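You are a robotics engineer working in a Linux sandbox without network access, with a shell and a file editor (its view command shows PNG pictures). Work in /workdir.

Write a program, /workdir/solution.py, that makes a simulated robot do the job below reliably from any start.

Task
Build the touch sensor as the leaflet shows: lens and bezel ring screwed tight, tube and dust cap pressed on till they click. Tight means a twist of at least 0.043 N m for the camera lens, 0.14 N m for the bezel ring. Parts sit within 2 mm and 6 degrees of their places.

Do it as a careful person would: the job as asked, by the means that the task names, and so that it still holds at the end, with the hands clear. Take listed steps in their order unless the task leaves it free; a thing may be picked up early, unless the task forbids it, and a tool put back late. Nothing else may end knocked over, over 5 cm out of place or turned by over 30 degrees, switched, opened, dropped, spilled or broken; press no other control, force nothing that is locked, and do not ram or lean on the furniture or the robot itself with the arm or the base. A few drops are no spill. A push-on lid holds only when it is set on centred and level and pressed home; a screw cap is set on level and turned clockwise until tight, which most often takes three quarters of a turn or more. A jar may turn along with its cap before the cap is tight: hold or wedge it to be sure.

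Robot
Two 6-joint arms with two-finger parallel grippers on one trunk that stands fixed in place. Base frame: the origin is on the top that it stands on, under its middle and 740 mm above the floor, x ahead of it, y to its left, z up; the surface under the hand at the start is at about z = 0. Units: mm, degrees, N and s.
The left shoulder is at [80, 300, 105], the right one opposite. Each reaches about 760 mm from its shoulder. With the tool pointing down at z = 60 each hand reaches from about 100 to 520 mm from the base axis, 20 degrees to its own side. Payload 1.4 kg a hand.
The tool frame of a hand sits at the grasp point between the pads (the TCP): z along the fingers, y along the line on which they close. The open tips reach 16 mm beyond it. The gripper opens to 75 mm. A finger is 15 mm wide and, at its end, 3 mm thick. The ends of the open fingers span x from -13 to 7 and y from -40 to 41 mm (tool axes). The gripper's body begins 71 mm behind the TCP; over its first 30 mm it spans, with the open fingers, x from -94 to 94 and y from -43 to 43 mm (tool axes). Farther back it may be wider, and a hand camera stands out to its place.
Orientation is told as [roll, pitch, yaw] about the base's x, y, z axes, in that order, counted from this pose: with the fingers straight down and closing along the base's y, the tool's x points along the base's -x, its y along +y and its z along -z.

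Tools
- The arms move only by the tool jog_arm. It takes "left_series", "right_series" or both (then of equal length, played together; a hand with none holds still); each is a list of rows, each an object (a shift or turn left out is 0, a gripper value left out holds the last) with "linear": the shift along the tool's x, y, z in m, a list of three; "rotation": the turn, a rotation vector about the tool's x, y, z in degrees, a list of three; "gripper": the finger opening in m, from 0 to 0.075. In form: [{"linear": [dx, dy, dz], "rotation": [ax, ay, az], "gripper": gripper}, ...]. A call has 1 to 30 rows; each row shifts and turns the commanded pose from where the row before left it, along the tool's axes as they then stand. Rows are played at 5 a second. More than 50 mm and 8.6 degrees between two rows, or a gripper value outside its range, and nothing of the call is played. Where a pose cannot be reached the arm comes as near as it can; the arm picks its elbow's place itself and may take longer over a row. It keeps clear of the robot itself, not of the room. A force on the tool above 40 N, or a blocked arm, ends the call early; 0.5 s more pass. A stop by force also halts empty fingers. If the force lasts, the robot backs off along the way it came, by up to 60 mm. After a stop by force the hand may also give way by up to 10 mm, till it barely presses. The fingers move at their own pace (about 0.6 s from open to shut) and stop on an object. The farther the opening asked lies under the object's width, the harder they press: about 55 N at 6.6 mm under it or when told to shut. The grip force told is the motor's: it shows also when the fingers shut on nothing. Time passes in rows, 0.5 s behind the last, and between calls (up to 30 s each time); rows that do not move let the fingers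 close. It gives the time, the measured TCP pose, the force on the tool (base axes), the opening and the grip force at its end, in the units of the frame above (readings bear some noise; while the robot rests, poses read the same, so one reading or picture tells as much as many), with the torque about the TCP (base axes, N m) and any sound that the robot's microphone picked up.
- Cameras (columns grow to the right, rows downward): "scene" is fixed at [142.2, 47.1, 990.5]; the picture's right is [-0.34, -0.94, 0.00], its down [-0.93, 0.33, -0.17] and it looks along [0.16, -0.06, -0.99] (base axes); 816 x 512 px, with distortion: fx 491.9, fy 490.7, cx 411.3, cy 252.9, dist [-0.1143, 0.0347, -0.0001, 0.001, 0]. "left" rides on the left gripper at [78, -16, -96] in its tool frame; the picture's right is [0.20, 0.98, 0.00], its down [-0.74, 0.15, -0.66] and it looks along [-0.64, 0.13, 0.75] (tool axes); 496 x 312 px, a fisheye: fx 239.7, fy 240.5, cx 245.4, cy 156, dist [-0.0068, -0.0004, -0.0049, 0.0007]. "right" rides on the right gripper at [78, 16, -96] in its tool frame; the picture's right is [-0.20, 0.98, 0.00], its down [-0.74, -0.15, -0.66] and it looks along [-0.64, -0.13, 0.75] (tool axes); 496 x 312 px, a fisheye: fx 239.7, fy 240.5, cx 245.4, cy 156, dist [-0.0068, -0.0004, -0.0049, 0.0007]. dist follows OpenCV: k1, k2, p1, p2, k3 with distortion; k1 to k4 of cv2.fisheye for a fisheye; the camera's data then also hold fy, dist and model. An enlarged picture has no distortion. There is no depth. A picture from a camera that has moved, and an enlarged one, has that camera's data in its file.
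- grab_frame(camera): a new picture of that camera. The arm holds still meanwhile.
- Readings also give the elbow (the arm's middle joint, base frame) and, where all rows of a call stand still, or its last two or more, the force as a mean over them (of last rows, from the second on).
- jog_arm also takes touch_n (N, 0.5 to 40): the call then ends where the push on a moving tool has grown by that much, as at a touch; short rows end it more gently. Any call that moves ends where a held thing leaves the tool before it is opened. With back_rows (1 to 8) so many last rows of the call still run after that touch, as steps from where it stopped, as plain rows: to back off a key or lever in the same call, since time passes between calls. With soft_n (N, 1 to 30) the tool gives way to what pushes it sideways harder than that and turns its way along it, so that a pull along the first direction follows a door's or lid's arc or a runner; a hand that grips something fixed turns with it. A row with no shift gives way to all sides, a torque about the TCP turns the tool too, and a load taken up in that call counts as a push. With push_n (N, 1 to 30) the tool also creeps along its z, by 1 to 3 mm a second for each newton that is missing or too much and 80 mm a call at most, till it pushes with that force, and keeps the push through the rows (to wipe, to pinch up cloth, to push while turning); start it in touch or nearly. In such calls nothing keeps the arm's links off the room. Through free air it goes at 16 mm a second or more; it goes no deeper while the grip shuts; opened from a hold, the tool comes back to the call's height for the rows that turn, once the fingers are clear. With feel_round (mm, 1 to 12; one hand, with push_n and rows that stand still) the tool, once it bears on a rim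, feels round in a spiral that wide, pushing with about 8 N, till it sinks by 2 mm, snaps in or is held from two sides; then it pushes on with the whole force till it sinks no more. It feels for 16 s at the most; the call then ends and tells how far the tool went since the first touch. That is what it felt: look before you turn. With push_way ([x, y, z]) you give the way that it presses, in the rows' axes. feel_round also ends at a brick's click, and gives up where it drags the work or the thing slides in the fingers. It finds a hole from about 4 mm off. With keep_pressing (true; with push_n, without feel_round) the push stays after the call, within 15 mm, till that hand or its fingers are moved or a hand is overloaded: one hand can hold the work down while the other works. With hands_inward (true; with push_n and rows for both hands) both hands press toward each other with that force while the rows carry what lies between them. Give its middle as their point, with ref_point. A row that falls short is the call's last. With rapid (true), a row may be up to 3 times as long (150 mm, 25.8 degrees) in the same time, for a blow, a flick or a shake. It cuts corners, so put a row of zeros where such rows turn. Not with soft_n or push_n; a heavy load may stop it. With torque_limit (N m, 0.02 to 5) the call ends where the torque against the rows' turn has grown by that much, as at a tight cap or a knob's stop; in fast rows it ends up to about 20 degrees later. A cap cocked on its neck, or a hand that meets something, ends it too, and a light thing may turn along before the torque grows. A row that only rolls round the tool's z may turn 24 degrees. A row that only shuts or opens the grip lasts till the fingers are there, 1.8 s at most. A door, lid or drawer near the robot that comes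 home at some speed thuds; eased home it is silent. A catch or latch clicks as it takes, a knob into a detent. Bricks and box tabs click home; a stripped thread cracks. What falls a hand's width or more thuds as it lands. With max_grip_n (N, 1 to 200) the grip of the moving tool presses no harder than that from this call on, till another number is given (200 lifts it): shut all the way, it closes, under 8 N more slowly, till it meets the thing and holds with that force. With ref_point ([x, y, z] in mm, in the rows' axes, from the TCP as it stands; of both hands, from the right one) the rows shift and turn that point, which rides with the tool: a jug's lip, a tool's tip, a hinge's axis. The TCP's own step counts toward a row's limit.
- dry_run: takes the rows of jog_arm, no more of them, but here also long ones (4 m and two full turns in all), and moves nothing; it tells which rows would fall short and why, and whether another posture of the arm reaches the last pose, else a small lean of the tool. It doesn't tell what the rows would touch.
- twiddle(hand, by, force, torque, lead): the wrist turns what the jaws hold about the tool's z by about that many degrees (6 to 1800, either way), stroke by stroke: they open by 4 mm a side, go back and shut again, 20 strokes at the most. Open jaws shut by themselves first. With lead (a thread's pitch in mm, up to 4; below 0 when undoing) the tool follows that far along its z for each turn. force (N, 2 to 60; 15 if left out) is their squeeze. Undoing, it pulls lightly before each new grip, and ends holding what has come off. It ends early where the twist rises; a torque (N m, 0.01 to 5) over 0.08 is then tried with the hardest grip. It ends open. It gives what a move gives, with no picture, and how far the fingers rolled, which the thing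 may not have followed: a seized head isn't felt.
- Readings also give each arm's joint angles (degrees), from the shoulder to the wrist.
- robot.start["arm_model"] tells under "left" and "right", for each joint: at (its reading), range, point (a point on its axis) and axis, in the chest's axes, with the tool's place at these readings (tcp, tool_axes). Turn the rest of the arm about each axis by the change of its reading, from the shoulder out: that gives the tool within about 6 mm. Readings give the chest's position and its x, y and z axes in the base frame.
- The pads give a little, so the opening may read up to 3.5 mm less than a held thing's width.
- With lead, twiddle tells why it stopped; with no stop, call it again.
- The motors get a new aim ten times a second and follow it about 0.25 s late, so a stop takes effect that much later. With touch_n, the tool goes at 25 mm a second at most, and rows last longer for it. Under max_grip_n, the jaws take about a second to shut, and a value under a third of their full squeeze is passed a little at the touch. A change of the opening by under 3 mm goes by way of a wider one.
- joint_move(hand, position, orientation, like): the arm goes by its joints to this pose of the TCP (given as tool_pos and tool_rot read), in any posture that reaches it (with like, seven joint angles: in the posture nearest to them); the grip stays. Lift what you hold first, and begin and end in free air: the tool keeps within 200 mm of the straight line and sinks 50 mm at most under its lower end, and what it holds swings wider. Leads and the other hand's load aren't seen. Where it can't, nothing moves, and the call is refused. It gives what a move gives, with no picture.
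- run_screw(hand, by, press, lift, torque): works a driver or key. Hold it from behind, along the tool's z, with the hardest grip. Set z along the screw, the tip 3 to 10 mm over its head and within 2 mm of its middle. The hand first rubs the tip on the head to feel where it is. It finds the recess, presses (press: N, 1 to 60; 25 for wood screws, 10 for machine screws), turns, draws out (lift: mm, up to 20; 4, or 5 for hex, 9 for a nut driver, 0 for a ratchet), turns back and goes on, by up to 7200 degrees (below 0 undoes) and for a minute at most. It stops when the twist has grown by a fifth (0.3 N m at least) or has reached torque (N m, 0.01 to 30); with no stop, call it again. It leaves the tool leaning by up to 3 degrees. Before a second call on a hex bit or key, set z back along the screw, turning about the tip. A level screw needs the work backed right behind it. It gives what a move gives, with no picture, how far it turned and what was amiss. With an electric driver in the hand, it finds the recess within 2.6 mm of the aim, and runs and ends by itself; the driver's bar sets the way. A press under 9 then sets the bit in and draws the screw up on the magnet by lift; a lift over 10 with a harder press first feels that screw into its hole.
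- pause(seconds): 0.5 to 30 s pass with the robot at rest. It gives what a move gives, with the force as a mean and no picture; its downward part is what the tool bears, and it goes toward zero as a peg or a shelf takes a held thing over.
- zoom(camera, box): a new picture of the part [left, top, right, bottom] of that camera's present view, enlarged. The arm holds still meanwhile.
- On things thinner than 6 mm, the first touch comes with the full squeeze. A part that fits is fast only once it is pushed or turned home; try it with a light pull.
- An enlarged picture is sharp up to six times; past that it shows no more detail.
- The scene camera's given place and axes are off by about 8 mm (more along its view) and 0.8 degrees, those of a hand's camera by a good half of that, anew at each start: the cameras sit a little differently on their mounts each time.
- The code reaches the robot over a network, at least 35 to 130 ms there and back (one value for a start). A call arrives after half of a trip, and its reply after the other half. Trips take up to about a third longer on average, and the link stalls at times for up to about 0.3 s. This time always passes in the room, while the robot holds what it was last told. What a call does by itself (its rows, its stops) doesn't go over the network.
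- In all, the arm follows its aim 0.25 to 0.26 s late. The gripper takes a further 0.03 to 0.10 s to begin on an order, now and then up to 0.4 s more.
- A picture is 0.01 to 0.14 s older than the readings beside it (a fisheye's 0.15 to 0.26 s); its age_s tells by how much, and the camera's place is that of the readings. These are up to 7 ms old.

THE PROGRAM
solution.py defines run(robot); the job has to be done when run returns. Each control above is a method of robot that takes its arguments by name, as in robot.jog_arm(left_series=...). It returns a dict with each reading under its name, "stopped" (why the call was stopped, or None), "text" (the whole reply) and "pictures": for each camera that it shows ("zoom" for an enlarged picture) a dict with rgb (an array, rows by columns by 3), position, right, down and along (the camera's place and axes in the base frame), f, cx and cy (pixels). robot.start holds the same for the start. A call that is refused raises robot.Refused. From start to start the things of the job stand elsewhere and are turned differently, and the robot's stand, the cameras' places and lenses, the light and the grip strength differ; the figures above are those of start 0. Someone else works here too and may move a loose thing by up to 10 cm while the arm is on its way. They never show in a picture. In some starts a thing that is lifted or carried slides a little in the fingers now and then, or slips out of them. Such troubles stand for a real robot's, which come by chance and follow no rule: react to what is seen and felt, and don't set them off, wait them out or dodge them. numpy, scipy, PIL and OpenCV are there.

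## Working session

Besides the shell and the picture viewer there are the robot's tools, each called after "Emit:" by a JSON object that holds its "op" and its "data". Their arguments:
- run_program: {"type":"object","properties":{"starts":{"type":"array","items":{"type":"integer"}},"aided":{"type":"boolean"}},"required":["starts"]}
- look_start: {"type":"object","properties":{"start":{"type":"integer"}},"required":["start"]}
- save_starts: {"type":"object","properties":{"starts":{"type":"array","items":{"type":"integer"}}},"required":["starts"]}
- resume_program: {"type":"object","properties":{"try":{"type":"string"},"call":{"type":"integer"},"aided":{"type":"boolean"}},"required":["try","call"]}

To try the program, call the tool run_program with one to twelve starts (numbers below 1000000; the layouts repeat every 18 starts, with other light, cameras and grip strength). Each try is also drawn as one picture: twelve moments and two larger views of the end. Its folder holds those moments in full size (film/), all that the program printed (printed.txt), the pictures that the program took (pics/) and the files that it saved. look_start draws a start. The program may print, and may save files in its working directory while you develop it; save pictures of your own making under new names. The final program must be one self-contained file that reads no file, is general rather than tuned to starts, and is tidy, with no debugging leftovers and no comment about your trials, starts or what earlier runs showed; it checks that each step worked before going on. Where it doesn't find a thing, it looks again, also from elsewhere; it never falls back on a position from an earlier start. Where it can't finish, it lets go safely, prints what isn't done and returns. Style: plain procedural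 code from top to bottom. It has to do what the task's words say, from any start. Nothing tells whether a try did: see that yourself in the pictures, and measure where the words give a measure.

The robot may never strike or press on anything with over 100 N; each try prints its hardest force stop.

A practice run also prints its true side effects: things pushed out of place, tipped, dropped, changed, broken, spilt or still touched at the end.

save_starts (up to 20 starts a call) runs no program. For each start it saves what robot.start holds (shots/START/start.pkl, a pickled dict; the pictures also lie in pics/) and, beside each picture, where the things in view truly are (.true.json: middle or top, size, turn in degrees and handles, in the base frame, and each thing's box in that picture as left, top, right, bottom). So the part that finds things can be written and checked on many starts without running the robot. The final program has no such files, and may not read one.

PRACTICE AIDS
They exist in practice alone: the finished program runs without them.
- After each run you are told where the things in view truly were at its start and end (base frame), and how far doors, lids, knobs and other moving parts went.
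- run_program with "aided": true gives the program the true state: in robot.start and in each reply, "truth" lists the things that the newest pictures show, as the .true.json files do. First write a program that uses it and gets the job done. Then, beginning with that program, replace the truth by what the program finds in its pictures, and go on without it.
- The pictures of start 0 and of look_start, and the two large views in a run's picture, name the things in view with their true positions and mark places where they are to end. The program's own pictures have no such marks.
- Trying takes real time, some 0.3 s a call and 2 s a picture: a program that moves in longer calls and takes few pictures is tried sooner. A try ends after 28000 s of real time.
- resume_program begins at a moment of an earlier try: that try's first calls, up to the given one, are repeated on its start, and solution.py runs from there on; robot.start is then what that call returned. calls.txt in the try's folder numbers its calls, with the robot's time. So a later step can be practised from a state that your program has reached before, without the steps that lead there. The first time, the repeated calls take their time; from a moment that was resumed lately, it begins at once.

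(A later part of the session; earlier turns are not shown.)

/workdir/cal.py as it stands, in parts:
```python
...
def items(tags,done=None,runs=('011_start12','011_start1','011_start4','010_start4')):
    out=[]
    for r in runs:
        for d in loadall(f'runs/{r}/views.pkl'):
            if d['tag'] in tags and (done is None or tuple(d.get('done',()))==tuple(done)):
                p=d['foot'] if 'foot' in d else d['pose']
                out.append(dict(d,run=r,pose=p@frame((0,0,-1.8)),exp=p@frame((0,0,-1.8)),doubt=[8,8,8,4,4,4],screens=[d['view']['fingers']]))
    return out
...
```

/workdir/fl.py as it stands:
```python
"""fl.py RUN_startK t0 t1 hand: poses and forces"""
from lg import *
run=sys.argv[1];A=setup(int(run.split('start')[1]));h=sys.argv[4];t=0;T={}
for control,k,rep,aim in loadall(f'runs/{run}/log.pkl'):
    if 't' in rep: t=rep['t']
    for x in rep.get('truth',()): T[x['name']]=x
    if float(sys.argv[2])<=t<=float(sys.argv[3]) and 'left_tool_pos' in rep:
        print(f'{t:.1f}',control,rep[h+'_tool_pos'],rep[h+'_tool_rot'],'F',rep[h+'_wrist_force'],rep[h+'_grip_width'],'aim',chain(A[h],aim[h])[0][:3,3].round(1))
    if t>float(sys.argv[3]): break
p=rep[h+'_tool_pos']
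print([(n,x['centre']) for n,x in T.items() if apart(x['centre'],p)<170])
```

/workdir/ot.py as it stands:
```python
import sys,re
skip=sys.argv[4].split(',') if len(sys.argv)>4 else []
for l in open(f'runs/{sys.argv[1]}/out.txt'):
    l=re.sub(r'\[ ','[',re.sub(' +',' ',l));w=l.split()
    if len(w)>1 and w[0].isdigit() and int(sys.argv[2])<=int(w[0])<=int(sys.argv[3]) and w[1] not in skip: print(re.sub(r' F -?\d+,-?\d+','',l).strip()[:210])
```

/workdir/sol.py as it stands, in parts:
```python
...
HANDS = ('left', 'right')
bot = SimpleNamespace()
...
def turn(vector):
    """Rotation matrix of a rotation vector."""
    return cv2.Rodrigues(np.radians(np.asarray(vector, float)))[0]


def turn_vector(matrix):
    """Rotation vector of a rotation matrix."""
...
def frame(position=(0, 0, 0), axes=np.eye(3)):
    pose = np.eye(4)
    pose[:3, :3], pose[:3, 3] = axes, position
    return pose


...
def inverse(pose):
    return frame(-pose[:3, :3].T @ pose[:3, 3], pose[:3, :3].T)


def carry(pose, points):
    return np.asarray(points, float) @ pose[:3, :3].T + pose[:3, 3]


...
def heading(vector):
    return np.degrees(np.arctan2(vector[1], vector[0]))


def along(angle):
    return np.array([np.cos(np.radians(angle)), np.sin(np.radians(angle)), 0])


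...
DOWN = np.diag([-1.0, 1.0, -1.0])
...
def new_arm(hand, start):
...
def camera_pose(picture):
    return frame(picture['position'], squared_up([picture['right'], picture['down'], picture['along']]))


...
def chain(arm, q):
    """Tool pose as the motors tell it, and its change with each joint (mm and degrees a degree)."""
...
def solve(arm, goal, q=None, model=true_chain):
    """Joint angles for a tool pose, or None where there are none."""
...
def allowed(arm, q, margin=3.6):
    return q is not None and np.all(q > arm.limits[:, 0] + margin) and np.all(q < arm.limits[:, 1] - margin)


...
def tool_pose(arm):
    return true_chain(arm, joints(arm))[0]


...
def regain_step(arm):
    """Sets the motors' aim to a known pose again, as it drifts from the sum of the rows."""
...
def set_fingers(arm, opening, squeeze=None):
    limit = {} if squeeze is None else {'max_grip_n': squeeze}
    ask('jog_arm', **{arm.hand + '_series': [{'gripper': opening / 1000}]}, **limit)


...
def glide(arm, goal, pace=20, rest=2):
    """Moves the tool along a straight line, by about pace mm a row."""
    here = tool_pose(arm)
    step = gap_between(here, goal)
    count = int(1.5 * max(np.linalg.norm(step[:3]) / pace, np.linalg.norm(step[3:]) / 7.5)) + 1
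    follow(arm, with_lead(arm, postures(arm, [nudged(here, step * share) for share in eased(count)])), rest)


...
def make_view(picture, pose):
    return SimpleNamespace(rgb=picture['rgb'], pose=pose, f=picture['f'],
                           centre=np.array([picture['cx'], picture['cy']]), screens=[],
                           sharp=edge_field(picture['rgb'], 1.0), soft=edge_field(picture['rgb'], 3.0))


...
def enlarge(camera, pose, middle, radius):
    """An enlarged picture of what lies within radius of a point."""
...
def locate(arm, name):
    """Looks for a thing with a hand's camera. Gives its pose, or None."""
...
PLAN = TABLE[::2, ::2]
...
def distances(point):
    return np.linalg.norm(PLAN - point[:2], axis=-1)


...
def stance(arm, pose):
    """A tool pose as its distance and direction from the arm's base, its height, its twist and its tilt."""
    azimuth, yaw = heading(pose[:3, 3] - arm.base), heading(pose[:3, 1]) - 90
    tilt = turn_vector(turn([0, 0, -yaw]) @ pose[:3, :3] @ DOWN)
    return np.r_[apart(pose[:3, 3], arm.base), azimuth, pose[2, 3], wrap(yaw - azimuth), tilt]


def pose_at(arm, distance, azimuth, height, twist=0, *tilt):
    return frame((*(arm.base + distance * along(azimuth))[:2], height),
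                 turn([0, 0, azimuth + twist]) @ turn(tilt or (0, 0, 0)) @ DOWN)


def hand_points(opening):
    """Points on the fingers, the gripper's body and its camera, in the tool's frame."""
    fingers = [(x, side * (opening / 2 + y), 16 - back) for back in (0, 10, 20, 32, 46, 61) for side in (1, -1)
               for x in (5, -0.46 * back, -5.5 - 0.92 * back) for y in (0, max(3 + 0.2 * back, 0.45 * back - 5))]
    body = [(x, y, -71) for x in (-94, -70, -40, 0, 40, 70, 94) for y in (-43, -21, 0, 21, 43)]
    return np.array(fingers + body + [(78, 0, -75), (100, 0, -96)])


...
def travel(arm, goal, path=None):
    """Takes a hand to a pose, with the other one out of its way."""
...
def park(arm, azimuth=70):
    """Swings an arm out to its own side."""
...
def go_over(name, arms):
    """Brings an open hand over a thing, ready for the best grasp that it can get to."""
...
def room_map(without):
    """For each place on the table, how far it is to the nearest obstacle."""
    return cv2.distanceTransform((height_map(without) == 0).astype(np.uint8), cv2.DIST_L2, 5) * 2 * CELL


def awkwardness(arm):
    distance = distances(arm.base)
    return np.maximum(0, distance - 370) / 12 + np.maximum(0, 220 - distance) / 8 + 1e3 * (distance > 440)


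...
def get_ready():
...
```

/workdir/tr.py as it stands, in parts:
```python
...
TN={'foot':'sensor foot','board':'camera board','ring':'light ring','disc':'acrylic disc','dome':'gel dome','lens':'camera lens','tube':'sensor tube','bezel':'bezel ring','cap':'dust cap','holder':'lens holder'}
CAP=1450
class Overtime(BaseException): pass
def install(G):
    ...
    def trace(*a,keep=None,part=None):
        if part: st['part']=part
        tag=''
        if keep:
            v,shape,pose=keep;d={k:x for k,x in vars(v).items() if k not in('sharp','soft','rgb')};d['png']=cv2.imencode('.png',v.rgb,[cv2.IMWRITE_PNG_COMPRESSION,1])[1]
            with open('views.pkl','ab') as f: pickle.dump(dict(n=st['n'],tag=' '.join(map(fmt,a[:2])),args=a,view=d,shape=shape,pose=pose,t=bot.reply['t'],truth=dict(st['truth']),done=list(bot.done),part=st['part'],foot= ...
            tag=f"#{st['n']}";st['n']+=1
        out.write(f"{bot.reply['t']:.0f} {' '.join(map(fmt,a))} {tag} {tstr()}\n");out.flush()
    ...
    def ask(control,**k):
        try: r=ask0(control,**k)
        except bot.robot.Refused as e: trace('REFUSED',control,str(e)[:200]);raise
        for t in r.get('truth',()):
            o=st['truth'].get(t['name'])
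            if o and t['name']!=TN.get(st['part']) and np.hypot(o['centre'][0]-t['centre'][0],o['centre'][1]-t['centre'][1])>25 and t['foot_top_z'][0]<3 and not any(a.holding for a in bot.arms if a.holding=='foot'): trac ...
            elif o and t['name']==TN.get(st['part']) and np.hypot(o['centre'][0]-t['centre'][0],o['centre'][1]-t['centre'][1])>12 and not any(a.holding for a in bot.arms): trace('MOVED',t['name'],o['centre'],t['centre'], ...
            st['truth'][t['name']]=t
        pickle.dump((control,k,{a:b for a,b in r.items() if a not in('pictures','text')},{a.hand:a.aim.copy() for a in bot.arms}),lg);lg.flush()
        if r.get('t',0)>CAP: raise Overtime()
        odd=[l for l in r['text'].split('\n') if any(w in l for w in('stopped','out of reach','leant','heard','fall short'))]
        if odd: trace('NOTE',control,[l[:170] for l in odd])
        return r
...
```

```bash
cd /workdir && grep -h "END real" runs/020_*/out.txt | cut -c1-50 | tr '\n' ';'; echo; grep -h "END real" runs/021_*/out.txt | cut -c1-50| tr '\n' ';'; echo; python ot.py 021_start16 452 1130 mount,NOTE,candidate,mark,settled,foot 2>/dev/null | cut -c1-150 | awk '!/lying/ || $(NF-6)>0.4 || /#/' | grep -v "^[0-9]* scene lens" | head -90
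```

```text
1049 END real 1711.19 cpu 149.91  | rel 0.0,0.0 z7;1264 END real 2322.02 cpu 744.69  | 419,386 z-8 y-;981 END real 1676.22 cpu 151.39  | rel 0.0,0.0 z79;925 END real 1572.41 cpu 145.84  | rel 0.0,0.0 z79;297 END real 766.15 cpu 120.45  | 131,354 z0 y26 t;1089 END real 2194.46 cpu 865.77  | 159,-285 z0 y1;1048 END real 1747.93 cpu 150.55  | rel 0.0,0.0 z7;1118 END real 1871.76 cpu 158.34  | rel 0.0,0.0 z7;1024 END real 1764.40 cpu 153.77  | rel 0.0,0.0 z7;1022 END real 1935.67 cpu 213.05  | rel 0.0,0.0 z7;966 END real 1619.34 cpu 140.48  | rel 0.0,0.0 z79;986 END real 1715.33 cpu 144.73  | rel 0.0,0.0 z79;
1424 END real 4953.67 cpu 801.93  | 302,476 z-2 y-;157 END real 7015.94 cpu 1995.35  | 164,-286 z18 y;1074 END real 3404.76 cpu 415.92  | 295,-328 z0 y-;1824 END real 7043.97 cpu 1549.57  | 260,-269 z0 y;890 END real 2960.13 cpu 398.63  | 345,376 z0 y-3 ;1548 END real 9682.38 cpu 1075.09  | 124,72 z-9 y-;889 END real 3258.14 cpu 481.66  | 339,-123 z0 y10;2547 END real 8302.68 cpu 2177.56  | 265,450 z0 y-;998 END real 4513.69 cpu 824.29  | 85,379 z0 y30 t;150 END real 7474.51 cpu 2344.91  | 164,-286 z21 y;945 END real 3793.99 cpu 417.09  | 131,354 z0 y26 ;142 END real 7531.47 cpu 2376.55  | 165,-286 z20 y;
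452 recognise lens 8 [0.4 1.8 -2.6 0. 0.2 -0. ] 0.24 #54 | 184,257 z-2 y177 t90 y12
452 PRINT lens: the lens is no longer where it was seen | 184,257 z-2 y177 t90 y12
459 grasp lens left cost 3.32 twist 30.00 lean 12 margin 7 0 rows 6 | 184,257 z-2 y177 t90 y12
466 lying lens [185.6 252.9 0. ] 0 2.29 0.32 #55 | 184,257 z-2 y177 t90 y12
466 lying lens [122. 352. 0.] 0 0.06 0.22 #56 | 184,257 z-2 y177 t90 y12
466 lying lens [122. 332. 0.] 0 0.44 0.14 #57 | 184,257 z-2 y177 t90 y12
466 lying lens [185.6 252.9 0. ] 90 88.70 0.37 #58 | 184,257 z-2 y177 t90 y12
466 lying lens [122. 352. 0.] 60 58.99 0.33 #59 | 184,257 z-2 y177 t90 y12
466 lying lens [122. 352. 0.] 123 121.16 0.38 #60 | 184,257 z-2 y177 t90 y12
495 grasp lens left cost 42.14 twist -33.71 lean -42 margin 0 10 rows 18 | 184,257 z-2 y177 t90 y12
506 lying lens [122. 366.9 0. ] 0 0.26 0.17 #61 | 184,257 z-2 y177 t90 y12
506 lying lens [186. 262. 0.] 0 0.46 0.36 #62 | 184,257 z-2 y177 t90 y12
506 lying lens [186. 476. 0.] 0 0.22 0.19 #63 | 184,257 z-2 y177 t90 y12
506 lying lens [186. 262. 0.] 180 177.63 0.34 #64 | 184,257 z-2 y177 t90 y12
506 lying lens [186. 262. 0.] 90 89.68 0.32 #65 | 184,257 z-2 y177 t90 y12
534 grasp lens left cost 3.41 twist 45.00 lean -12 margin 7 0 rows 14 | 184,257 z-2 y177 t90 y12
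542 lying lens [185.7 262.1 0. ] 0 2.23 0.31 #66 | 184,257 z-2 y177 t90 y12
556 recognise lens 8 [-0.2 -1. -3.4 0. 0.1 0. ] 0.25 #67 | 184,257 z-2 y177 t90 y12
556 PRINT lens: the lens is no longer where it was seen | 184,257 z-2 y177 t90 y12
564 grasp lens left cost 3.29 twist 30.00 lean 12 margin 7 0 rows 6 | 184,257 z-2 y177 t90 y12
571 lying lens [186.8 254.5 0. ] 0 0.65 0.30 #68 | 184,257 z-2 y177 t90 y12
571 lying lens [120. 352. 0.] 0 0.41 0.24 #69 | 184,257 z-2 y177 t90 y12
571 lying lens [120. 332. 0.] 0 0.35 0.13 #70 | 184,257 z-2 y177 t90 y12
571 lying lens [186.8 254.5 0. ] 90 88.56 0.36 #71 | 184,257 z-2 y177 t90 y12
571 lying lens [120. 352. 0.] 60 59.44 0.36 #72 | 184,257 z-2 y177 t90 y12
571 grasp lens left cost 13.67 twist -79.42 lean -24 margin 7 0 rows 22 | 184,257 z-2 y177 t90 y12
606 lying lens [191.2 255.6 0. ] 0 1.58 0.31 #73 | 184,257 z-2 y177 t90 y12
606 lying lens [88. 156. 0.] 0 1.98 0.27 #74 | 184,257 z-2 y177 t90 y12
606 lying lens [102. 172. 0.] 0 2.01 0.10 #75 | 184,257 z-2 y177 t90 y12
606 lying lens [191.2 255.6 0. ] 90 94.57 0.32 #76 | 184,257 z-2 y177 t90 y12
606 lying lens [191.2 255.6 0. ] 30 18.02 0.30 #77 | 184,257 z-2 y177 t90 y12
640 recognise lens 8 [-0. -0.8 -1.2 0.1 -0. 1.2] 0.32 #78 | 184,257 z-2 y177 t90 y12
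642 recognise lens 5 [-0.7 0.5 1.9 0.1 -0. 0. ] 0.34 #79 | 184,257 z-2 y177 t90 y12
647 closed lens 18.60 | 183,257 z-2 y178 t90 y12
649 held lens [-0.9 -0.3 0.1 0.1 -0.1 1.7] 0.41 #80 | 184,257 z18 y-179 t89 y12
649 set aside lens [308. 476.] 3.66 | 184,257 z18 y-179 t89 y12
663 put down lens 0.14 tilt 25.79 twist 14.45 | 302,473 z-5 y37 t39 y12
669 grasp lens left cost 2.17 twist 0.00 lean 0 margin 7 0 rows 16 | 308,483 z-3 y-40 t90 y12
675 lying lens [309.7 477.7 0. ] 0 1.26 0.34 #81 | 308,483 z-3 y-40 t90 y12
675 lying lens [314. 486. 0.] 0 1.12 0.33 #82 | 308,483 z-3 y-40 t90 y12
675 lying lens [314. 486. 0.] 180 178.14 0.30 #83 | 308,483 z-3 y-40 t90 y12
675 lying lens [309.7 477.7 0. ] 123 106.99 0.30 #84 | 308,483 z-3 y-40 t90 y12
695 recognise lens 8 [-0.4 -0.1 -0.9 -0.3 -0.3 -0. ] 0.27 #85 | 308,483 z-3 y-40 t90 y12
695 PRINT lens: the lens is no longer where it was seen | 308,483 z-3 y-40 t90 y12
701 grasp lens left cost 2.40 twist -30.00 lean 0 margin 7 0 rows 7 | 308,483 z-3 y-40 t90 y12
705 lying lens [312.1 485. 0. ] 0 0.63 0.29 #86 | 308,483 z-3 y-40 t90 y12
705 lying lens [384. 440. 0.] 0 0.05 0.02 #87 | 308,483 z-3 y-40 t90 y12
705 lying lens [404. 438. 0.] 0 2.15 0.22 #88 | 308,483 z-3 y-40 t90 y12
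705 PRINT lens: the lens is not where it was | 308,483 z-3 y-40 t90 y12
736 recognise lens 12 [0.3 1. 2.6 0. 0. 0. ] 0.35 #89 | 308,483 z-3 y-40 t90 y12
736 grasp lens left cost 2.90 twist 75.00 lean 0 margin 7 0 rows 16 | 308,483 z-3 y-40 t90 y12
744 lying lens [314. 482.4 0. ] 0 1.69 0.30 #90 | 308,483 z-3 y-40 t90 y12
744 lying lens [216. 502. 0.] 0 0.98 0.14 #91 | 308,483 z-3 y-40 t90 y12
744 lying lens [200. 516. 0.] 0 1.03 0.11 #92 | 308,483 z-3 y-40 t90 y12
772 recognise lens 8 [-2.1 -0.3 -3.5 -0.4 0.3 0. ] 0.24 #93 | 308,483 z-3 y-40 t90 y12
772 PRINT lens: the lens is no longer where it was seen | 308,483 z-3 y-40 t90 y12
778 grasp lens left cost 2.99 twist -89.99 lean 0 margin 7 0 rows 35 | 308,483 z-3 y-40 t90 y12
788 lying lens [319.7 487.4 0. ] 0 0.51 0.29 #94 | 308,483 z-3 y-40 t90 y12
788 lying lens [312. 490. 0.] 0 1.04 0.29 #95 | 308,483 z-3 y-40 t90 y12
788 lying lens [318. 398. 0.] 0 0.03 0.02 #96 | 308,483 z-3 y-40 t90 y12
788 lying lens [319.7 487.4 0. ] 90 92.17 0.33 #97 | 308,483 z-3 y-40 t90 y12
788 lying lens [312. 490. 0.] 90 92.43 0.34 #98 | 308,483 z-3 y-40 t90 y12
788 grasp lens left cost 16.88 twist 10.75 lean 12 margin 7 0 rows 22 | 308,483 z-3 y-40 t90 y12
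821 lying lens [312.5 487.4 0. ] 0 2.10 0.35 #99 | 308,483 z-3 y-40 t90 y12
821 lying lens [312.5 487.4 0. ] 180 178.51 0.31 #100 | 308,483 z-3 y-40 t90 y12
821 lying lens [312.5 487.4 0. ] 90 87.45 0.38 #101 | 308,483 z-3 y-40 t90 y12
833 recognise lens 8 [0.8 2.1 -2.9 -0.3 0.2 0.5] 0.32 #102 | 308,483 z-3 y-40 t90 y12
835 recognise lens 5 [-0.1 0.4 -0.6 -0.1 0. 0.3] 0.35 #103 | 308,483 z-3 y-40 t90 y12
839 closed lens 18.70 | 309,483 z-2 y-41 t90 y12
841 held lens [1.1 0.1 -0.2 -0.3 0.3 -1.9] 0.47 #104 | 308,483 z18 y-41 t90 y12
841 set aside lens [308. 476.] 2.04 | 308,483 z18 y-41 t90 y12
850 put down lens 0.57 tilt 55.01 twist 16.40 | 300,473 z-4 y18 t74 y12
856 grasp lens left cost 2.77 twist -90.00 lean 0 margin 7 0 rows 29 | 302,476 z-2 y-37 t90 y12
866 lying lens [308.7 478.8 0. ] 0 0.97 0.30 #105 | 302,476 z-2 y-37 t90 y12
866 lying lens [306. 388. 0.] 0 0.10 0.02 #106 | 302,476 z-2 y-37 t90 y12
866 lying lens [310. 368. 0.] 0 1.17 0.17 #107 | 302,476 z-2 y-37 t90 y12
866 lying lens [308.7 478.8 0. ] 90 92.39 0.34 #108 | 302,476 z-2 y-37 t90 y12
866 grasp lens left cost 14.17 twist 13.88 lean -24 margin 7 0 rows 22 | 302,476 z-2 y-37 t90 y12
903 lying lens [307. 480.3 0. ] 0 1.48 0.34 #109 | 302,476 z-2 y-37 t90 y12
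903 lying lens [307. 480.3 0. ] 90 88.91 0.32 #110 | 302,476 z-2 y-37 t90 y12
903 grasp lens left cost 2.95 twist -90.01 lean 0 margin 7 0 rows 22 | 302,476 z-2 y-37 t90 y12
922 lying lens [308.3 480.6 0. ] 0 0.40 0.30 #111 | 302,476 z-2 y-37 t90 y12
922 lying lens [306. 390. 0.] 0 0.11 0.02 #112 | 302,476 z-2 y-37 t90 y12
922 lying lens [312. 370. 0.] 0 1.21 0.22 #113 | 302,476 z-2 y-37 t90 y12
922 lying lens [308.3 480.6 0. ] 90 92.70 0.34 #114 | 302,476 z-2 y-37 t90 y12
922 grasp lens left cost 14.19 twist 13.73 lean -24 margin 7 0 rows 22 | 302,476 z-2 y-37 t90 y12
959 lying lens [306.6 479.5 0. ] 0 0.76 0.33 #115 | 302,476 z-2 y-37 t90 y12
959 lying lens [306.6 479.5 0. ] 90 87.22 0.30 #116 | 302,476 z-2 y-37 t90 y12
959 grasp lens left cost 2.86 twist -90.00 lean 0 margin 7 0 rows 22 | 302,476 z-2 y-37 t90 y12
977 lying lens [308.5 480.5 0. ] 0 0.98 0.31 #117 | 302,476 z-2 y-37 t90 y12
```

```bash
cd /workdir && python ot.py 021_start34 0 230 mount,NOTE,mark,settled,foot,lying 2>/dev/null | cut -c1-150 | grep -v "scene [cdrtblf][aioueo][psmnbzo]" | head -50
```

```text
24 recognise foot 12 [20.3 10.4 -15.8 -0.5 -0.1 11.5] 0.60 #0
24 scene board [142. 312.] 0.12 False
24 recognise board 12 [-6.6 4. 0.7 0. -0. 70.1] 0.19 #1
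24 scene board [212. -198.] 0.02 False
24 scene board [144. 342.] 0.02 False
24 scene board [200. -170.] 0.02 False
24 recognise lens 12 [3.3 6.1 1.2 -0. 0. 0. ] 0.50 #2
24 recognise tube 12 [4. 3.2 -7.4 -0.4 -0.1 -0. ] 0.52 #3
24 recognise ring 12 [3.4 3. -3. 0.1 0. -0. ] 0.39 #4
24 recognise disc 12 [0.9 -0.3 -3.7 -0. 0. 0. ] 0.45 #5
24 recognise dome 12 [8.9 5.9 -10.2 -0.1 -0.1 -0. ] 0.69 #6
24 recognise bezel 12 [14.2 9.2 -9.2 -0.2 -0.2 0. ] 0.64 #7
24 recognise cap 12 [10.5 4.6 -10.8 -0.3 -0.1 -0. ] 0.68 #8
41 scene board [206. -190.] 0.02 False
41 scene board [260. -66.] 0.02 False
41 scene board [182. -172.] 0.01 False
41 scene board [166. -218.] 0.01 False
52 candidate board [136. 368.] 0.49
52 recognise board 14 [1.2 -2.9 -5.5 0.4 -1.3 29. ] 0.53 #9
52 ===== board | 131,354 z0 y26 t0 y12
52 grasp board left cost 39.07 twist -11.62 lean -42 margin 7 0 rows 13 | 131,354 z0 y26 t0 y12
62 recognise board 14 [-2.5 -0.3 -1.4 -0.2 -0.9 0.1] 0.56 #10 | 131,354 z0 y26 t0 y12
66 MOVED camera board [131.0, 354.0, 8.0] [85.0, 379.0, 8.0] 0 | 131,354 z0 y26 t0 y12
66 recognise board 8 [0.2 -8.8 0.6 0.1 -0. -0.2] 0.09 #11 | 85,379 z0 y30 t0 y12
66 PRINT board: the board is no longer where it was seen | 85,379 z0 y30 t0 y12
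73 grasp board left cost 44.51 twist -13.28 lean -42 margin 7 0 rows 6 | 85,379 z0 y30 t0 y12
80 PRINT board: the board is not where it was | 85,379 z0 y30 t0 y12
105 scene board [262. -70.] 0.03 False | 85,379 z0 y30 t0 y12
105 scene board [206. -190.] 0.02 False | 85,379 z0 y30 t0 y12
105 scene board [228. -212.] 0.02 False | 85,379 z0 y30 t0 y12
105 scene board [182. -172.] 0.01 False | 85,379 z0 y30 t0 y12
105 scene fallen board [array([268. , 638. , 7.3]), array([170. , 652. , 6.8])] | 85,379 z0 y30 t0 y12
105 grasp board left cost 25.09 twist -58.42 lean 0 margin 7 0 rows 15 | 85,379 z0 y30 t0 y12
113 grasp board left cost 18.73 twist 18.39 lean 42 margin 7 0 rows 17 | 85,379 z0 y30 t0 y12
150 PRINT board: the board is not where it was | 85,379 z0 y30 t0 y12
176 scene board [204. -188.] 0.02 False | 85,379 z0 y30 t0 y12
176 scene board [262. -68.] 0.02 False | 85,379 z0 y30 t0 y12
176 scene board [228. -206.] 0.02 False | 85,379 z0 y30 t0 y12
176 scene board [170. -224.] 0.01 False | 85,379 z0 y30 t0 y12
176 scene fallen board [array([274. , 644. , 14.3]), array([256. , 620. , 9.3]), array([170. , 652. , 8.8]), array([302. , 656. , 6.2])] | 85,379 z0 y
176 grasp board left cost 23.52 twist -58.14 lean 0 margin 7 0 rows 15 | 85,379 z0 y30 t0 y12
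183 PRINT board: the board is not where it was | 85,379 z0 y30 t0 y12
222 scene board [262. -68.] 0.03 False | 85,379 z0 y30 t0 y12
222 scene board [206. -190.] 0.02 False | 85,379 z0 y30 t0 y12
222 scene board [230. -208.] 0.02 False | 85,379 z0 y30 t0 y12
222 scene board [182. -172.] 0.01 False | 85,379 z0 y30 t0 y12
222 scene fallen board [array([172. , 654. , 9.6]), array([258. , 622. , 7.5])] | 85,379 z0 y30 t0 y12
222 grasp board left cost 25.34 twist -72.47 lean -12 margin 7 0 rows 15 | 85,379 z0 y30 t0 y12
229 PRINT board: the board is not where it was | 85,379 z0 y30 t0 y12
```

```bash
cd /workdir && sed -i "s/rep\[h+'_grip_width'\],/'T',rep[h+'_torque'],rep[h+'_grip_width'],/; s/^p=rep\[h+'_tool_pos'\]/sys.exit()/" fl.py && python fl.py 021_start16 116 127 left; echo; python fl.py 021_start16 270 282 left; echo;  python fl.py 021_start52 50 64 left; python ot.py 021_start52 20 115 mount,mark,foot,lying,scene,candidate 2>/dev/null | grep -v dry_run | cut -c1-200 | tail -n +9 | head -32; grep "NOTE jog" runs/021_start16/out.txt | head -5 | cut -c1-220
```

```text
118.0 jog_arm [152.0, 373.7, 36.2] [-0.6, 41.9, 29.2] F [-0.3, -0.1, 1.3] T [-0.02, 0.05, 0.06] 38.0 aim [188.9 379.8 116.4]
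120.3 jog_arm [132.8, 364.1, 22.1] [-0.5, 41.4, 28.7] F [4.6, -0.5, 4.4] T [0.39, -0.4, -0.14] 38.0 aim [149.2 374.4  32.4]
121.5 jog_arm [132.6, 363.8, 21.2] [-0.4, 41.5, 28.7] F [2.7, -1.0, 8.0] T [0.59, -0.63, -0.24] 38.0 aim [130.1 366.2  17. ]
122.2 jog_arm [132.5, 364.0, 21.1] [-0.4, 41.5, 28.7] F [5.8, -1.3, 10.5] T [0.73, -0.78, -0.36] 37.9 aim [127.4 364.7  12.1]
123.0 jog_arm [132.4, 364.0, 21.0] [-0.3, 41.5, 28.8] F [4.2, -0.6, 10.7] T [0.82, -0.9, -0.43] 37.4 aim [126.4 364.9  11.4]
123.8 jog_arm [132.1, 364.3, 21.1] [-0.3, 41.6, 28.8] F [6.7, -2.3, 11.2] T [0.87, -0.97, -0.53] 37.4 aim [125.5 364.9  10.8]
124.5 jog_arm [132.2, 364.6, 21.0] [-0.3, 41.5, 28.8] F [5.5, -2.6, 12.4] T [0.97, -1.07, -0.54] 37.4 aim [124.5 365.   10.2]
125.3 jog_arm [132.0, 364.4, 20.8] [-0.2, 41.6, 28.8] F [5.0, -1.5, 14.1] T [1.06, -1.16, -0.53] 37.3 aim [123.6 364.9   9.6]
126.1 jog_arm [132.8, 364.0, 22.1] [-0.4, 41.5, 28.7] F [0.9, -1.6, 3.4] T [0.3, -0.32, -0.24] 37.8 aim [123.1 364.5   9.1]
127.0 jog_arm [132.6, 363.4, 23.1] [-0.6, 41.7, 28.6] F [0.9, -0.9, 1.2] T [0.15, -0.14, -0.08] 51.8 aim [132.9 365.   21. ]

270.6 jog_arm [150.4, 373.7, 35.1] [2.7, 40.1, 30.3] F [-0.3, -0.5, 1.1] T [0.01, 0.1, 0.0] 37.7 aim [184.3 390.4 109.4]
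272.9 jog_arm [134.5, 365.4, 18.6] [2.7, 40.2, 30.3] F [2.5, 0.7, 0.6] T [0.11, -0.09, -0.06] 37.5 aim [148.9 371.8  30.5]
274.1 jog_arm [134.5, 365.1, 17.7] [2.8, 40.3, 30.4] F [2.0, 0.0, 5.3] T [0.42, -0.4, -0.2] 37.5 aim [133.5 366.5  15.9]
274.9 jog_arm [134.4, 365.2, 17.6] [2.8, 40.3, 30.4] F [2.4, -0.7, 7.7] T [0.62, -0.61, -0.3] 37.4 aim [131.8 363.6   9.2]
275.6 jog_arm [134.4, 365.2, 17.5] [2.8, 40.3, 30.4] F [3.7, -0.2, 9.5] T [0.7, -0.77, -0.29] 37.4 aim [130.6 364.6   8.6]
276.4 jog_arm [134.4, 365.2, 17.5] [2.8, 40.3, 30.4] F [4.4, 0.0, 10.6] T [0.69, -0.84, -0.32] 37.4 aim [130.6 363.8   7.9]
277.1 jog_arm [134.3, 365.3, 17.4] [2.8, 40.3, 30.4] F [3.4, -1.0, 11.0] T [0.8, -0.93, -0.36] 37.4 aim [130.2 363.7   7.2]
277.9 jog_arm [134.4, 365.2, 17.4] [2.8, 40.3, 30.4] F [5.0, -0.1, 12.3] T [0.82, -0.92, -0.41] 37.4 aim [129.9 363.6   6.7]
278.7 jog_arm [134.6, 365.0, 18.2] [2.8, 40.3, 30.4] F [1.0, -1.5, 2.9] T [0.21, -0.28, -0.22] 37.4 aim [129.9 362.8   6.6]
281.1 jog_arm [134.4, 365.2, 18.5] [2.9, 40.3, 30.3] F [0.7, -0.5, 0.0] T [0.01, -0.01, 0.04] 15.3 aim [135.3 365.8  17.6]

51.8 jog_arm [182.9, 387.9, 118.3] [2.0, 13.4, 30.5] F [0.0, 0.5, 0.4] T [0.02, 0.01, 0.0] 37.9 aim [182.8 388.7 118.5]
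54.2 jog_arm [152.4, 376.7, 35.7] [-0.5, 42.3, 29.1] F [0.1, -0.9, 0.6] T [-0.01, 0.04, 0.01] 37.9 aim [182.8 388.7 118.5]
56.8 jog_arm [131.6, 364.5, 23.0] [0.1, 42.1, 28.4] F [2.8, 1.6, 4.2] T [0.3, -0.28, -0.04] 37.8 aim [151.5 376.2  31.3]
58.0 jog_arm [131.4, 364.2, 22.4] [0.1, 42.2, 28.6] F [2.4, 0.0, 6.8] T [0.48, -0.5, -0.15] 37.8 aim [130.8 365.   16.8]
58.8 jog_arm [131.6, 363.9, 22.1] [0.3, 42.2, 28.9] F [1.8, 0.8, 8.3] T [0.57, -0.63, -0.18] 37.8 aim [130.4 360.4  11.9]
59.6 jog_arm [131.7, 363.7, 22.0] [0.3, 42.2, 28.9] F [1.8, 1.0, 9.6] T [0.74, -0.8, -0.11] 37.8 aim [130.  359.7  11.2]
60.4 jog_arm [131.6, 363.8, 21.7] [0.4, 42.2, 28.9] F [2.6, 1.0, 12.1] T [0.97, -0.98, -0.14] 37.8 aim [129.2 359.6  10.5]
61.2 jog_arm [131.5, 363.8, 21.7] [0.4, 42.2, 28.9] F [2.9, 0.8, 12.9] T [1.02, -1.05, -0.18] 37.8 aim [128.5 359.3   9.9]
62.0 jog_arm [131.5, 363.7, 21.6] [0.4, 42.2, 28.9] F [2.8, 1.0, 12.4] T [1.01, -1.03, -0.2] 37.8 aim [127.9 358.8   9.2]
62.8 jog_arm [131.7, 364.3, 22.7] [0.6, 42.1, 29.1] F [1.5, -0.2, 4.2] T [0.41, -0.45, -0.17] 37.8 aim [127.4 358.2   8.6]
63.8 jog_arm [131.5, 363.5, 23.4] [0.4, 42.3, 29.0] F [1.3, 0.6, 0.9] T [0.12, -0.16, -0.12] 52.0 aim [132.5 364.4  21.8]
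26 recognise cap 12 [3.7 -3.5 -1.3 -0. 0. 0. ] 0.44 #8
26 ===== board | 131,354 z0 y26 t0 y12
26 grasp board left cost 25.53 twist -0.10 lean -42 margin 7 0 rows 11 | 131,354 z0 y26 t0 y12
42 recognise board 14 [0.9 20.7 1.1 -1. -0.7 0.7] 0.47 #9 | 131,354 z0 y26 t0 y12
42 grasp board left cost 26.31 twist -10.42 lean -42 margin 7 0 rows 8 | 131,354 z0 y26 t0 y12
50 recognise board 14 [1.1 3. -7.3 -1. 0.8 0.3] 0.55 #10 | 131,354 z0 y26 t0 y12
54 recognise board 8 [-6.9 -2.9 -0.9 1.1 0.6 -1.1] 0.50 #11 | 131,354 z0 y26 t0 y12
57 recognise board 5 [0.9 0.2 -1.7 1.2 -1.6 -0.3] 0.52 #12 | 131,354 z0 y26 t0 y12
63 settled 5 [0.7 -0.4 -9.6 -0.2 -0.4 -0.2] | 131,354 z0 y26 t0 y12
63 PRINT board: the fingers do not get round the board | 131,354 z0 y26 t0 y12
70 grasp board left cost 29.10 twist -17.66 lean -42 margin 7 0 rows 7 | 131,354 z0 y26 t0 y12
88 MOVED camera lens [188.0, 329.0, 10.0] [183.0, 410.0, 10.0] 0 | 131,354 z0 y26 t0 y12
88 recognise board 8 [-1.1 -0.7 0.5 0.5 -0.4 -0.4] 0.48 #15 | 131,354 z0 y26 t0 y12
90 recognise board 5 [0.5 0.5 -0.2 0.1 0.6 -0.1] 0.55 #16 | 131,354 z0 y26 t0 y12
96 settled 5 [8.3 3.2 -17.5 1.3 -3.9 0.2] | 131,354 z0 y26 t0 y12
96 PRINT board: the fingers do not get round the board | 131,354 z0 y26 t0 y12
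99 NOTE jog_arm ["left hand out of reach, approached as far as the arm can: row 2 (row 2: the arm would meet the robot's body; short by 4.0 mm and 0.0 degrees)"] | 131,354 z0 y26 t0 y12
113 PRINT board: no hand can get to the board | 131,354 z0 y26 t0 y12
```

```bash
cd /workdir && cat > xr.py <<'EOF'
import numpy as np,re,pickle,itertools
def run(G,robot,k,st):
    globals().update({k:v for k,v in G.items() if k not in('run',)})
    bot.robot, bot.reply, bot.sounds = robot, robot.start, ''
    bot.arms = [new_arm(hand, robot.start) for hand in HANDS]
    bot.places, bot.scene_places, bot.seats, bot.done = {}, {}, {}, []
    bot.mat, bot.fallen, bot.lost_at = np.zeros(PLAN.shape[:2], bool), None, np.zeros(3)
    bot.first_scene=None;bot.touched=None;bot.failed_grasps=[];bot.ruled_out=[]
    if k==0:
        for arm in bot.arms: regain_step(arm)
        bot.mat[:]=True
        park(bot.arms[1]);arm=bot.arms[0]
        for tw,op in ((0,75),(45,75),(90,75),(-45,75),(-90,38),(0,38)):
            set_fingers(arm,op);travel(arm,pose_at(arm,300,-40,130,tw))
            cam=camera_pose(robot.start['pictures']['scene'])
            p=enlarge('scene',cam,carry(tool_pose(arm),(0,0,-50)),135);v=make_view(p,camera_pose(p))
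            trace('hand',tw,op,keep=(v,{},tool_pose(arm)))
        return
    if k==1:
        get_ready();arm=bot.arms[0]
        for name in ('foot','tube','ring','lens'):
            go_over(name,[arm]);locate(arm,name)
        room=room_map(None);c=np.maximum(0,150-room)/4+awkwardness(arm)+np.abs(distances(arm.base)-240)/20;spot=PLAN[np.unravel_index(c.argmin(),c.shape)]
        trace('spot',spot,room.ravel()[c.argmin()])
        for op in (38,):
          set_fingers(arm,op)
          for tw,lean in [(90,l) for l in(0,-24,-33,-42,24,33,42)]+[(0,-33),(0,-42)]:
            R=turn([0,0,heading(spot-arm.base[:2])+tw])@turn([0,-lean,0])@DOWN
            try:
                travel(arm,frame((*spot,70),R))
                for z in (40,32,26,20,14,8,2):
                    glide(arm,frame((*spot,z),R),pace=5)
                    P=tool_pose(arm)
                    if P[2,3]>z+5: break
                trace('touch',op,tw,lean,'z',P[2,3],'stance',stance(arm,P)[3:],'model low',carry(P,hand_points(op))[:,2].min(),bot.reply['left_wrist_force'],bot.reply['left_torque'],'yaw',heading(P[:3,1])-90)
                glide(arm,frame((*spot,60),R))
            except Trouble as t: trace('PRINT',t)
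        return
    bot.mat[:]=True
    for arm in bot.arms: regain_step(arm);park(arm)
    arm=bot.arms[k%2];out=[];set_fingers(arm,38)
    for az in [[0,20],[0,20],[38,70],[38,70]][k-2]:
      az*=arm.side
      travel(arm,pose_at(arm,260,float(np.clip(az,-60,60)),150))
      for z,tw,lean in itertools.product((21,),range(-105,106,15),(-42,-33,-24,-12,0)):
        R=turn([0,0,az+tw])@turn([0,-lean,0])@DOWN
        rs=np.r_[np.arange(166,53,-4)]
        poses=[pose_at(arm,200,az,150,tw)]+[frame((*(arm.base+r*along(az))[:2],z),R) for r in rs]
        ok=[allowed(arm,solve(arm,p),3.6) for p in poses[1:]]
        ps=[chain(arm,arm.aim)[0]]+poses;rows=[]
        for a,b in zip(ps,ps[1:]):
            s=inverse(a)@b;rows.append({'linear':(s[:3,3]/1000).tolist(),'rotation':turn_vector(s[:3,:3]).tolist()})
        try: t=robot.dry_run(**{arm.hand+'_series':rows})['text']
        except robot.Refused as e: t='REF'+str(e)
        out.append((arm.hand,az,tw,lean,ok,t))
    pickle.dump(out,open('map.pkl','wb'))
EOF
echo '{"map":["268,55","209,67","358,-3","164,-70","279,-73","297,-57"]}' > mode.json
python - <<'EOF'
s=open('/workdir/tr.py').read()
s=s.replace("        if r.get('t',0)>CAP: raise Overtime()\n","        if r.get('t',0)>CAP or time.time()-st['t0']>REAL: raise Overtime()\n").replace("CAP=1450","CAP=1450;REAL=2700")
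s=s.replace("        if part: st['part']=part\n","        if part: st['part']=part\n        if time.time()-st['t0']>REAL and a[0] not in('errors','END real','PRINT overtime'): raise Overtime()\n")
open('/workdir/tr.py','w').write(s)
EOF
```

```text
(no output)
```

Emit:
{"op": "run_program", "data": {"starts": [16,10,0,1,2,3], "aided": true}}

```text
start 16: the program ran to its end; ended at 47 s after 41 calls; force stops 0; side effects: none; picture: runs/022_start16/film.png
truly, at the start (base frame, mm): sensor foot middle [268.0, 55.0, 15.0], turned 12.0 degrees; camera board middle [131.0, 354.0, 8.0], turned 26.0 degrees; light ring middle [382.0, 351.0, 7.0], turned 50.0 degrees; acrylic disc middle [158.0, 112.0, 7.0], turned -51.0 degrees; gel dome middle [156.0, -36.0, 11.0], turned 86.0 degrees; camera lens middle [188.0, 329.0, 10.0], turned -112.0 degrees; sensor tube middle [293.0, 215.0, 24.0], turned 67.0 degrees; bezel ring middle [230.0, -74.0, 17.0], turned 176.0 degrees; dust cap middle [187.0, -194.0, 11.0], turned 137.0 degrees; lens holder middle [255.0, 305.0, 6.0], turned -90.0 degrees; second sensor tote middle [560.0, -360.0, 38.0], turned -90.0 degrees; leaflet middle [563.0, 128.0, 133.0], turned -94.0 degrees; first sensor tote middle [560.0, 560.0, 38.0], turned -90.0 degrees
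truly, at the end (base frame, mm): sensor foot middle [268.0, 55.0, 15.0], turned 12.0 degrees; camera board middle [131.0, 354.0, 8.0], turned 26.0 degrees; light ring middle [382.0, 351.0, 7.0], turned 50.0 degrees; acrylic disc middle [158.0, 112.0, 7.0], turned -51.0 degrees; gel dome middle [156.0, -36.0, 11.0], turned 86.0 degrees; camera lens middle [188.0, 329.0, 10.0], turned -112.0 degrees; sensor tube middle [293.0, 215.0, 24.0], turned 67.0 degrees; bezel ring middle [230.0, -74.0, 17.0], turned 176.0 degrees; dust cap middle [187.0, -194.0, 11.0], turned 137.0 degrees; lens holder middle [255.0, 305.0, 6.0], turned -90.0 degrees; leaflet middle [563.0, 128.0, 133.0], turned -94.0 degrees

start 10: the program ran to its end; ended at 229 s after 158 calls; force stops 0; side effects: none; picture: runs/022_start10/film.png
truly, at the start (base frame, mm): sensor foot middle [209.0, 67.0, 15.0], turned -171.0 degrees; camera board middle [436.0, -53.0, 8.0], turned -37.0 degrees; light ring middle [346.0, 412.0, 7.0], turned 71.0 degrees; acrylic disc middle [290.0, 245.0, 7.0], turned 112.0 degrees; gel dome middle [149.0, -66.0, 11.0], turned -82.0 degrees; camera lens middle [315.0, 156.0, 10.0], turned 40.0 degrees; sensor tube middle [382.0, 66.0, 24.0], turned -150.0 degrees; bezel ring middle [198.0, -172.0, 17.0], turned -163.0 degrees; dust cap middle [282.0, -51.0, 11.0], turned -55.0 degrees; lens holder middle [255.0, 305.0, 6.0], turned -90.0 degrees; second sensor tote middle [560.0, -360.0, 38.0], turned -90.0 degrees; leaflet middle [587.0, 42.0, 133.0], turned -95.0 degrees; first sensor tote middle [560.0, 560.0, 38.0], turned -90.0 degrees
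truly, at the end (base frame, mm): sensor foot middle [209.0, 67.0, 15.0], turned -171.0 degrees; camera board middle [436.0, -53.0, 8.0], turned -37.0 degrees; light ring middle [346.0, 412.0, 7.0], turned 71.0 degrees; acrylic disc middle [290.0, 245.0, 7.0], turned 112.0 degrees; gel dome middle [149.0, -66.0, 11.0], turned -82.0 degrees; camera lens middle [315.0, 156.0, 10.0], turned 40.0 degrees; sensor tube middle [382.0, 66.0, 24.0], turned -150.0 degrees; bezel ring middle [198.0, -172.0, 17.0], turned -163.0 degrees; dust cap middle [282.0, -51.0, 11.0], turned -55.0 degrees; lens holder middle [255.0, 305.0, 6.0], turned -90.0 degrees; first sensor tote middle [560.0, 560.0, 38.0], turned -90.0 degrees

start 0: the program ran to its end; ended at 68 s after 167 calls; force stops 0; side effects: none; picture: runs/022_start0/film.png
truly, at the start (base frame, mm): sensor foot middle [358.0, -3.0, 15.0], turned -7.0 degrees; camera board middle [309.0, 174.0, 8.0], turned -80.0 degrees; light ring middle [304.0, 269.0, 7.0], turned 170.0 degrees; acrylic disc middle [236.0, 30.0, 7.0], turned 119.0 degrees; gel dome middle [285.0, -178.0, 11.0], turned 111.0 degrees; camera lens middle [112.0, 124.0, 10.0], turned -34.0 degrees; sensor tube middle [372.0, 90.0, 24.0], turned 102.0 degrees; bezel ring middle [463.0, -118.0, 17.0], turned 176.0 degrees; dust cap middle [256.0, -365.0, 11.0], turned 76.0 degrees; lens holder middle [255.0, 205.0, 6.0], turned -90.0 degrees; first sensor tote middle [560.0, 460.0, 38.0], turned -90.0 degrees; second sensor tote middle [560.0, -460.0, 38.0], turned -90.0 degrees; leaflet middle [634.0, -14.0, 133.0], turned -85.0 degrees
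truly, at the end (base frame, mm): sensor foot middle [358.0, -3.0, 15.0], turned -7.0 degrees; camera board middle [309.0, 174.0, 8.0], turned -80.0 degrees; light ring middle [304.0, 269.0, 7.0], turned 170.0 degrees; acrylic disc middle [236.0, 30.0, 7.0], turned 119.0 degrees; gel dome middle [285.0, -178.0, 11.0], turned 111.0 degrees; camera lens middle [112.0, 124.0, 10.0], turned -34.0 degrees; sensor tube middle [372.0, 90.0, 24.0], turned 102.0 degrees; bezel ring middle [463.0, -118.0, 17.0], turned 176.0 degrees; dust cap middle [256.0, -365.0, 11.0], turned 76.0 degrees; lens holder middle [255.0, 205.0, 6.0], turned -90.0 degrees; first sensor tote middle [560.0, 460.0, 38.0], turned -90.0 degrees; second sensor tote middle [560.0, -460.0, 38.0], turned -90.0 degrees

start 1: the program ran to its end; ended at 59 s after 167 calls; force stops 0; side effects: none; picture: runs/022_start1/film.png
truly, at the start (base frame, mm): sensor foot middle [164.0, -70.0, 15.0], turned -134.0 degrees; camera board middle [303.0, 352.0, 8.0], turned -121.0 degrees; light ring middle [309.0, 225.0, 7.0], turned -128.0 degrees; acrylic disc middle [306.0, -8.0, 7.0], turned -71.0 degrees; gel dome middle [250.0, -306.0, 11.0], turned 85.0 degrees; camera lens middle [305.0, 415.0, 10.0], turned -16.0 degrees; sensor tube middle [278.0, 120.0, 24.0], turned -171.0 degrees; bezel ring middle [393.0, 95.0, 17.0], turned -177.0 degrees; dust cap middle [313.0, -110.0, 11.0], turned 97.0 degrees; second sensor tote middle [510.0, -410.0, 38.0], turned -90.0 degrees; lens holder middle [205.0, 255.0, 6.0], turned -90.0 degrees; first sensor tote middle [510.0, 510.0, 38.0], turned -90.0 degrees; leaflet middle [571.0, 17.0, 133.0], turned -85.0 degrees
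truly, at the end (base frame, mm): sensor foot middle [164.0, -70.0, 15.0], turned -134.0 degrees; camera board middle [303.0, 352.0, 8.0], turned -121.0 degrees; light ring middle [309.0, 225.0, 7.0], turned -128.0 degrees; acrylic disc middle [306.0, -8.0, 7.0], turned -71.0 degrees; gel dome middle [250.0, -306.0, 11.0], turned 85.0 degrees; camera lens middle [305.0, 415.0, 10.0], turned -16.0 degrees; sensor tube middle [278.0, 120.0, 24.0], turned -171.0 degrees; bezel ring middle [393.0, 95.0, 17.0], turned -177.0 degrees; dust cap middle [313.0, -110.0, 11.0], turned 97.0 degrees; second sensor tote middle [510.0, -410.0, 38.0], turned -90.0 degrees; lens holder middle [205.0, 255.0, 6.0], turned -90.0 degrees; first sensor tote middle [510.0, 510.0, 38.0], turned -90.0 degrees

start 2: the program ran to its end; ended at 59 s after 167 calls; force stops 0; side effects: none; picture: runs/022_start2/film.png
truly, at the start (base frame, mm): sensor foot middle [279.0, -73.0, 15.0], turned 133.0 degrees; camera board middle [355.0, 224.0, 8.0], turned 32.0 degrees; light ring middle [80.0, 119.0, 7.0], turned -59.0 degrees; acrylic disc middle [332.0, 125.0, 7.0], turned -43.0 degrees; gel dome middle [242.0, -243.0, 11.0], turned -15.0 degrees; camera lens middle [271.0, 155.0, 10.0], turned 154.0 degrees; sensor tube middle [152.0, -138.0, 24.0], turned 105.0 degrees; bezel ring middle [197.0, 68.0, 17.0], turned -1.0 degrees; dust cap middle [231.0, -431.0, 11.0], turned 1.0 degrees; first sensor tote middle [510.0, 410.0, 38.0], turned -90.0 degrees; lens holder middle [205.0, 155.0, 6.0], turned -90.0 degrees; second sensor tote middle [510.0, -510.0, 38.0], turned -90.0 degrees; leaflet middle [522.0, -32.0, 133.0], turned -91.0 degrees
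truly, at the end (base frame, mm): sensor foot middle [279.0, -73.0, 15.0], turned 133.0 degrees; camera board middle [355.0, 224.0, 8.0], turned 32.0 degrees; light ring middle [80.0, 119.0, 7.0], turned -59.0 degrees; acrylic disc middle [332.0, 125.0, 7.0], turned -43.0 degrees; gel dome middle [242.0, -243.0, 11.0], turned -15.0 degrees; camera lens middle [271.0, 155.0, 10.0], turned 154.0 degrees; sensor tube middle [152.0, -138.0, 24.0], turned 105.0 degrees; bezel ring middle [197.0, 68.0, 17.0], turned -1.0 degrees; dust cap middle [231.0, -431.0, 11.0], turned 1.0 degrees; first sensor tote middle [510.0, 410.0, 38.0], turned -90.0 degrees; second sensor tote middle [510.0, -510.0, 38.0], turned -90.0 degrees; lens holder middle [205.0, 155.0, 6.0], turned -90.0 degrees

start 3: the program ran to its end; ended at 63 s after 167 calls; force stops 0; side effects: none; picture: runs/022_start3/film.png
truly, at the start (base frame, mm): sensor foot middle [297.0, -57.0, 15.0], turned 21.0 degrees; camera board middle [425.0, -80.0, 8.0], turned 150.0 degrees; light ring middle [135.0, 193.0, 7.0], turned 51.0 degrees; acrylic disc middle [392.0, -200.0, 7.0], turned 100.0 degrees; gel dome middle [416.0, 5.0, 11.0], turned 56.0 degrees; camera lens middle [309.0, 305.0, 10.0], turned 172.0 degrees; sensor tube middle [169.0, 10.0, 24.0], turned 52.0 degrees; bezel ring middle [368.0, 111.0, 17.0], turned -21.0 degrees; dust cap middle [148.0, -188.0, 11.0], turned 41.0 degrees; lens holder middle [255.0, 205.0, 6.0], turned -90.0 degrees; first sensor tote middle [560.0, 460.0, 38.0], turned -90.0 degrees; second sensor tote middle [560.0, -460.0, 38.0], turned -90.0 degrees; leaflet middle [588.0, 17.0, 133.0], turned -87.0 degrees
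truly, at the end (base frame, mm): sensor foot middle [297.0, -57.0, 15.0], turned 21.0 degrees; camera board middle [425.0, -80.0, 8.0], turned 150.0 degrees; light ring middle [135.0, 193.0, 7.0], turned 51.0 degrees; acrylic disc middle [392.0, -200.0, 7.0], turned 100.0 degrees; gel dome middle [416.0, 5.0, 11.0], turned 56.0 degrees; camera lens middle [309.0, 305.0, 10.0], turned 172.0 degrees; sensor tube middle [169.0, 10.0, 24.0], turned 52.0 degrees; bezel ring middle [368.0, 111.0, 17.0], turned -21.0 degrees; dust cap middle [148.0, -188.0, 11.0], turned 41.0 degrees; lens holder middle [255.0, 205.0, 6.0], turned -90.0 degrees; second sensor tote middle [560.0, -460.0, 38.0], turned -90.0 degrees; first sensor tote middle [560.0, 460.0, 38.0], turned -90.0 degrees
```

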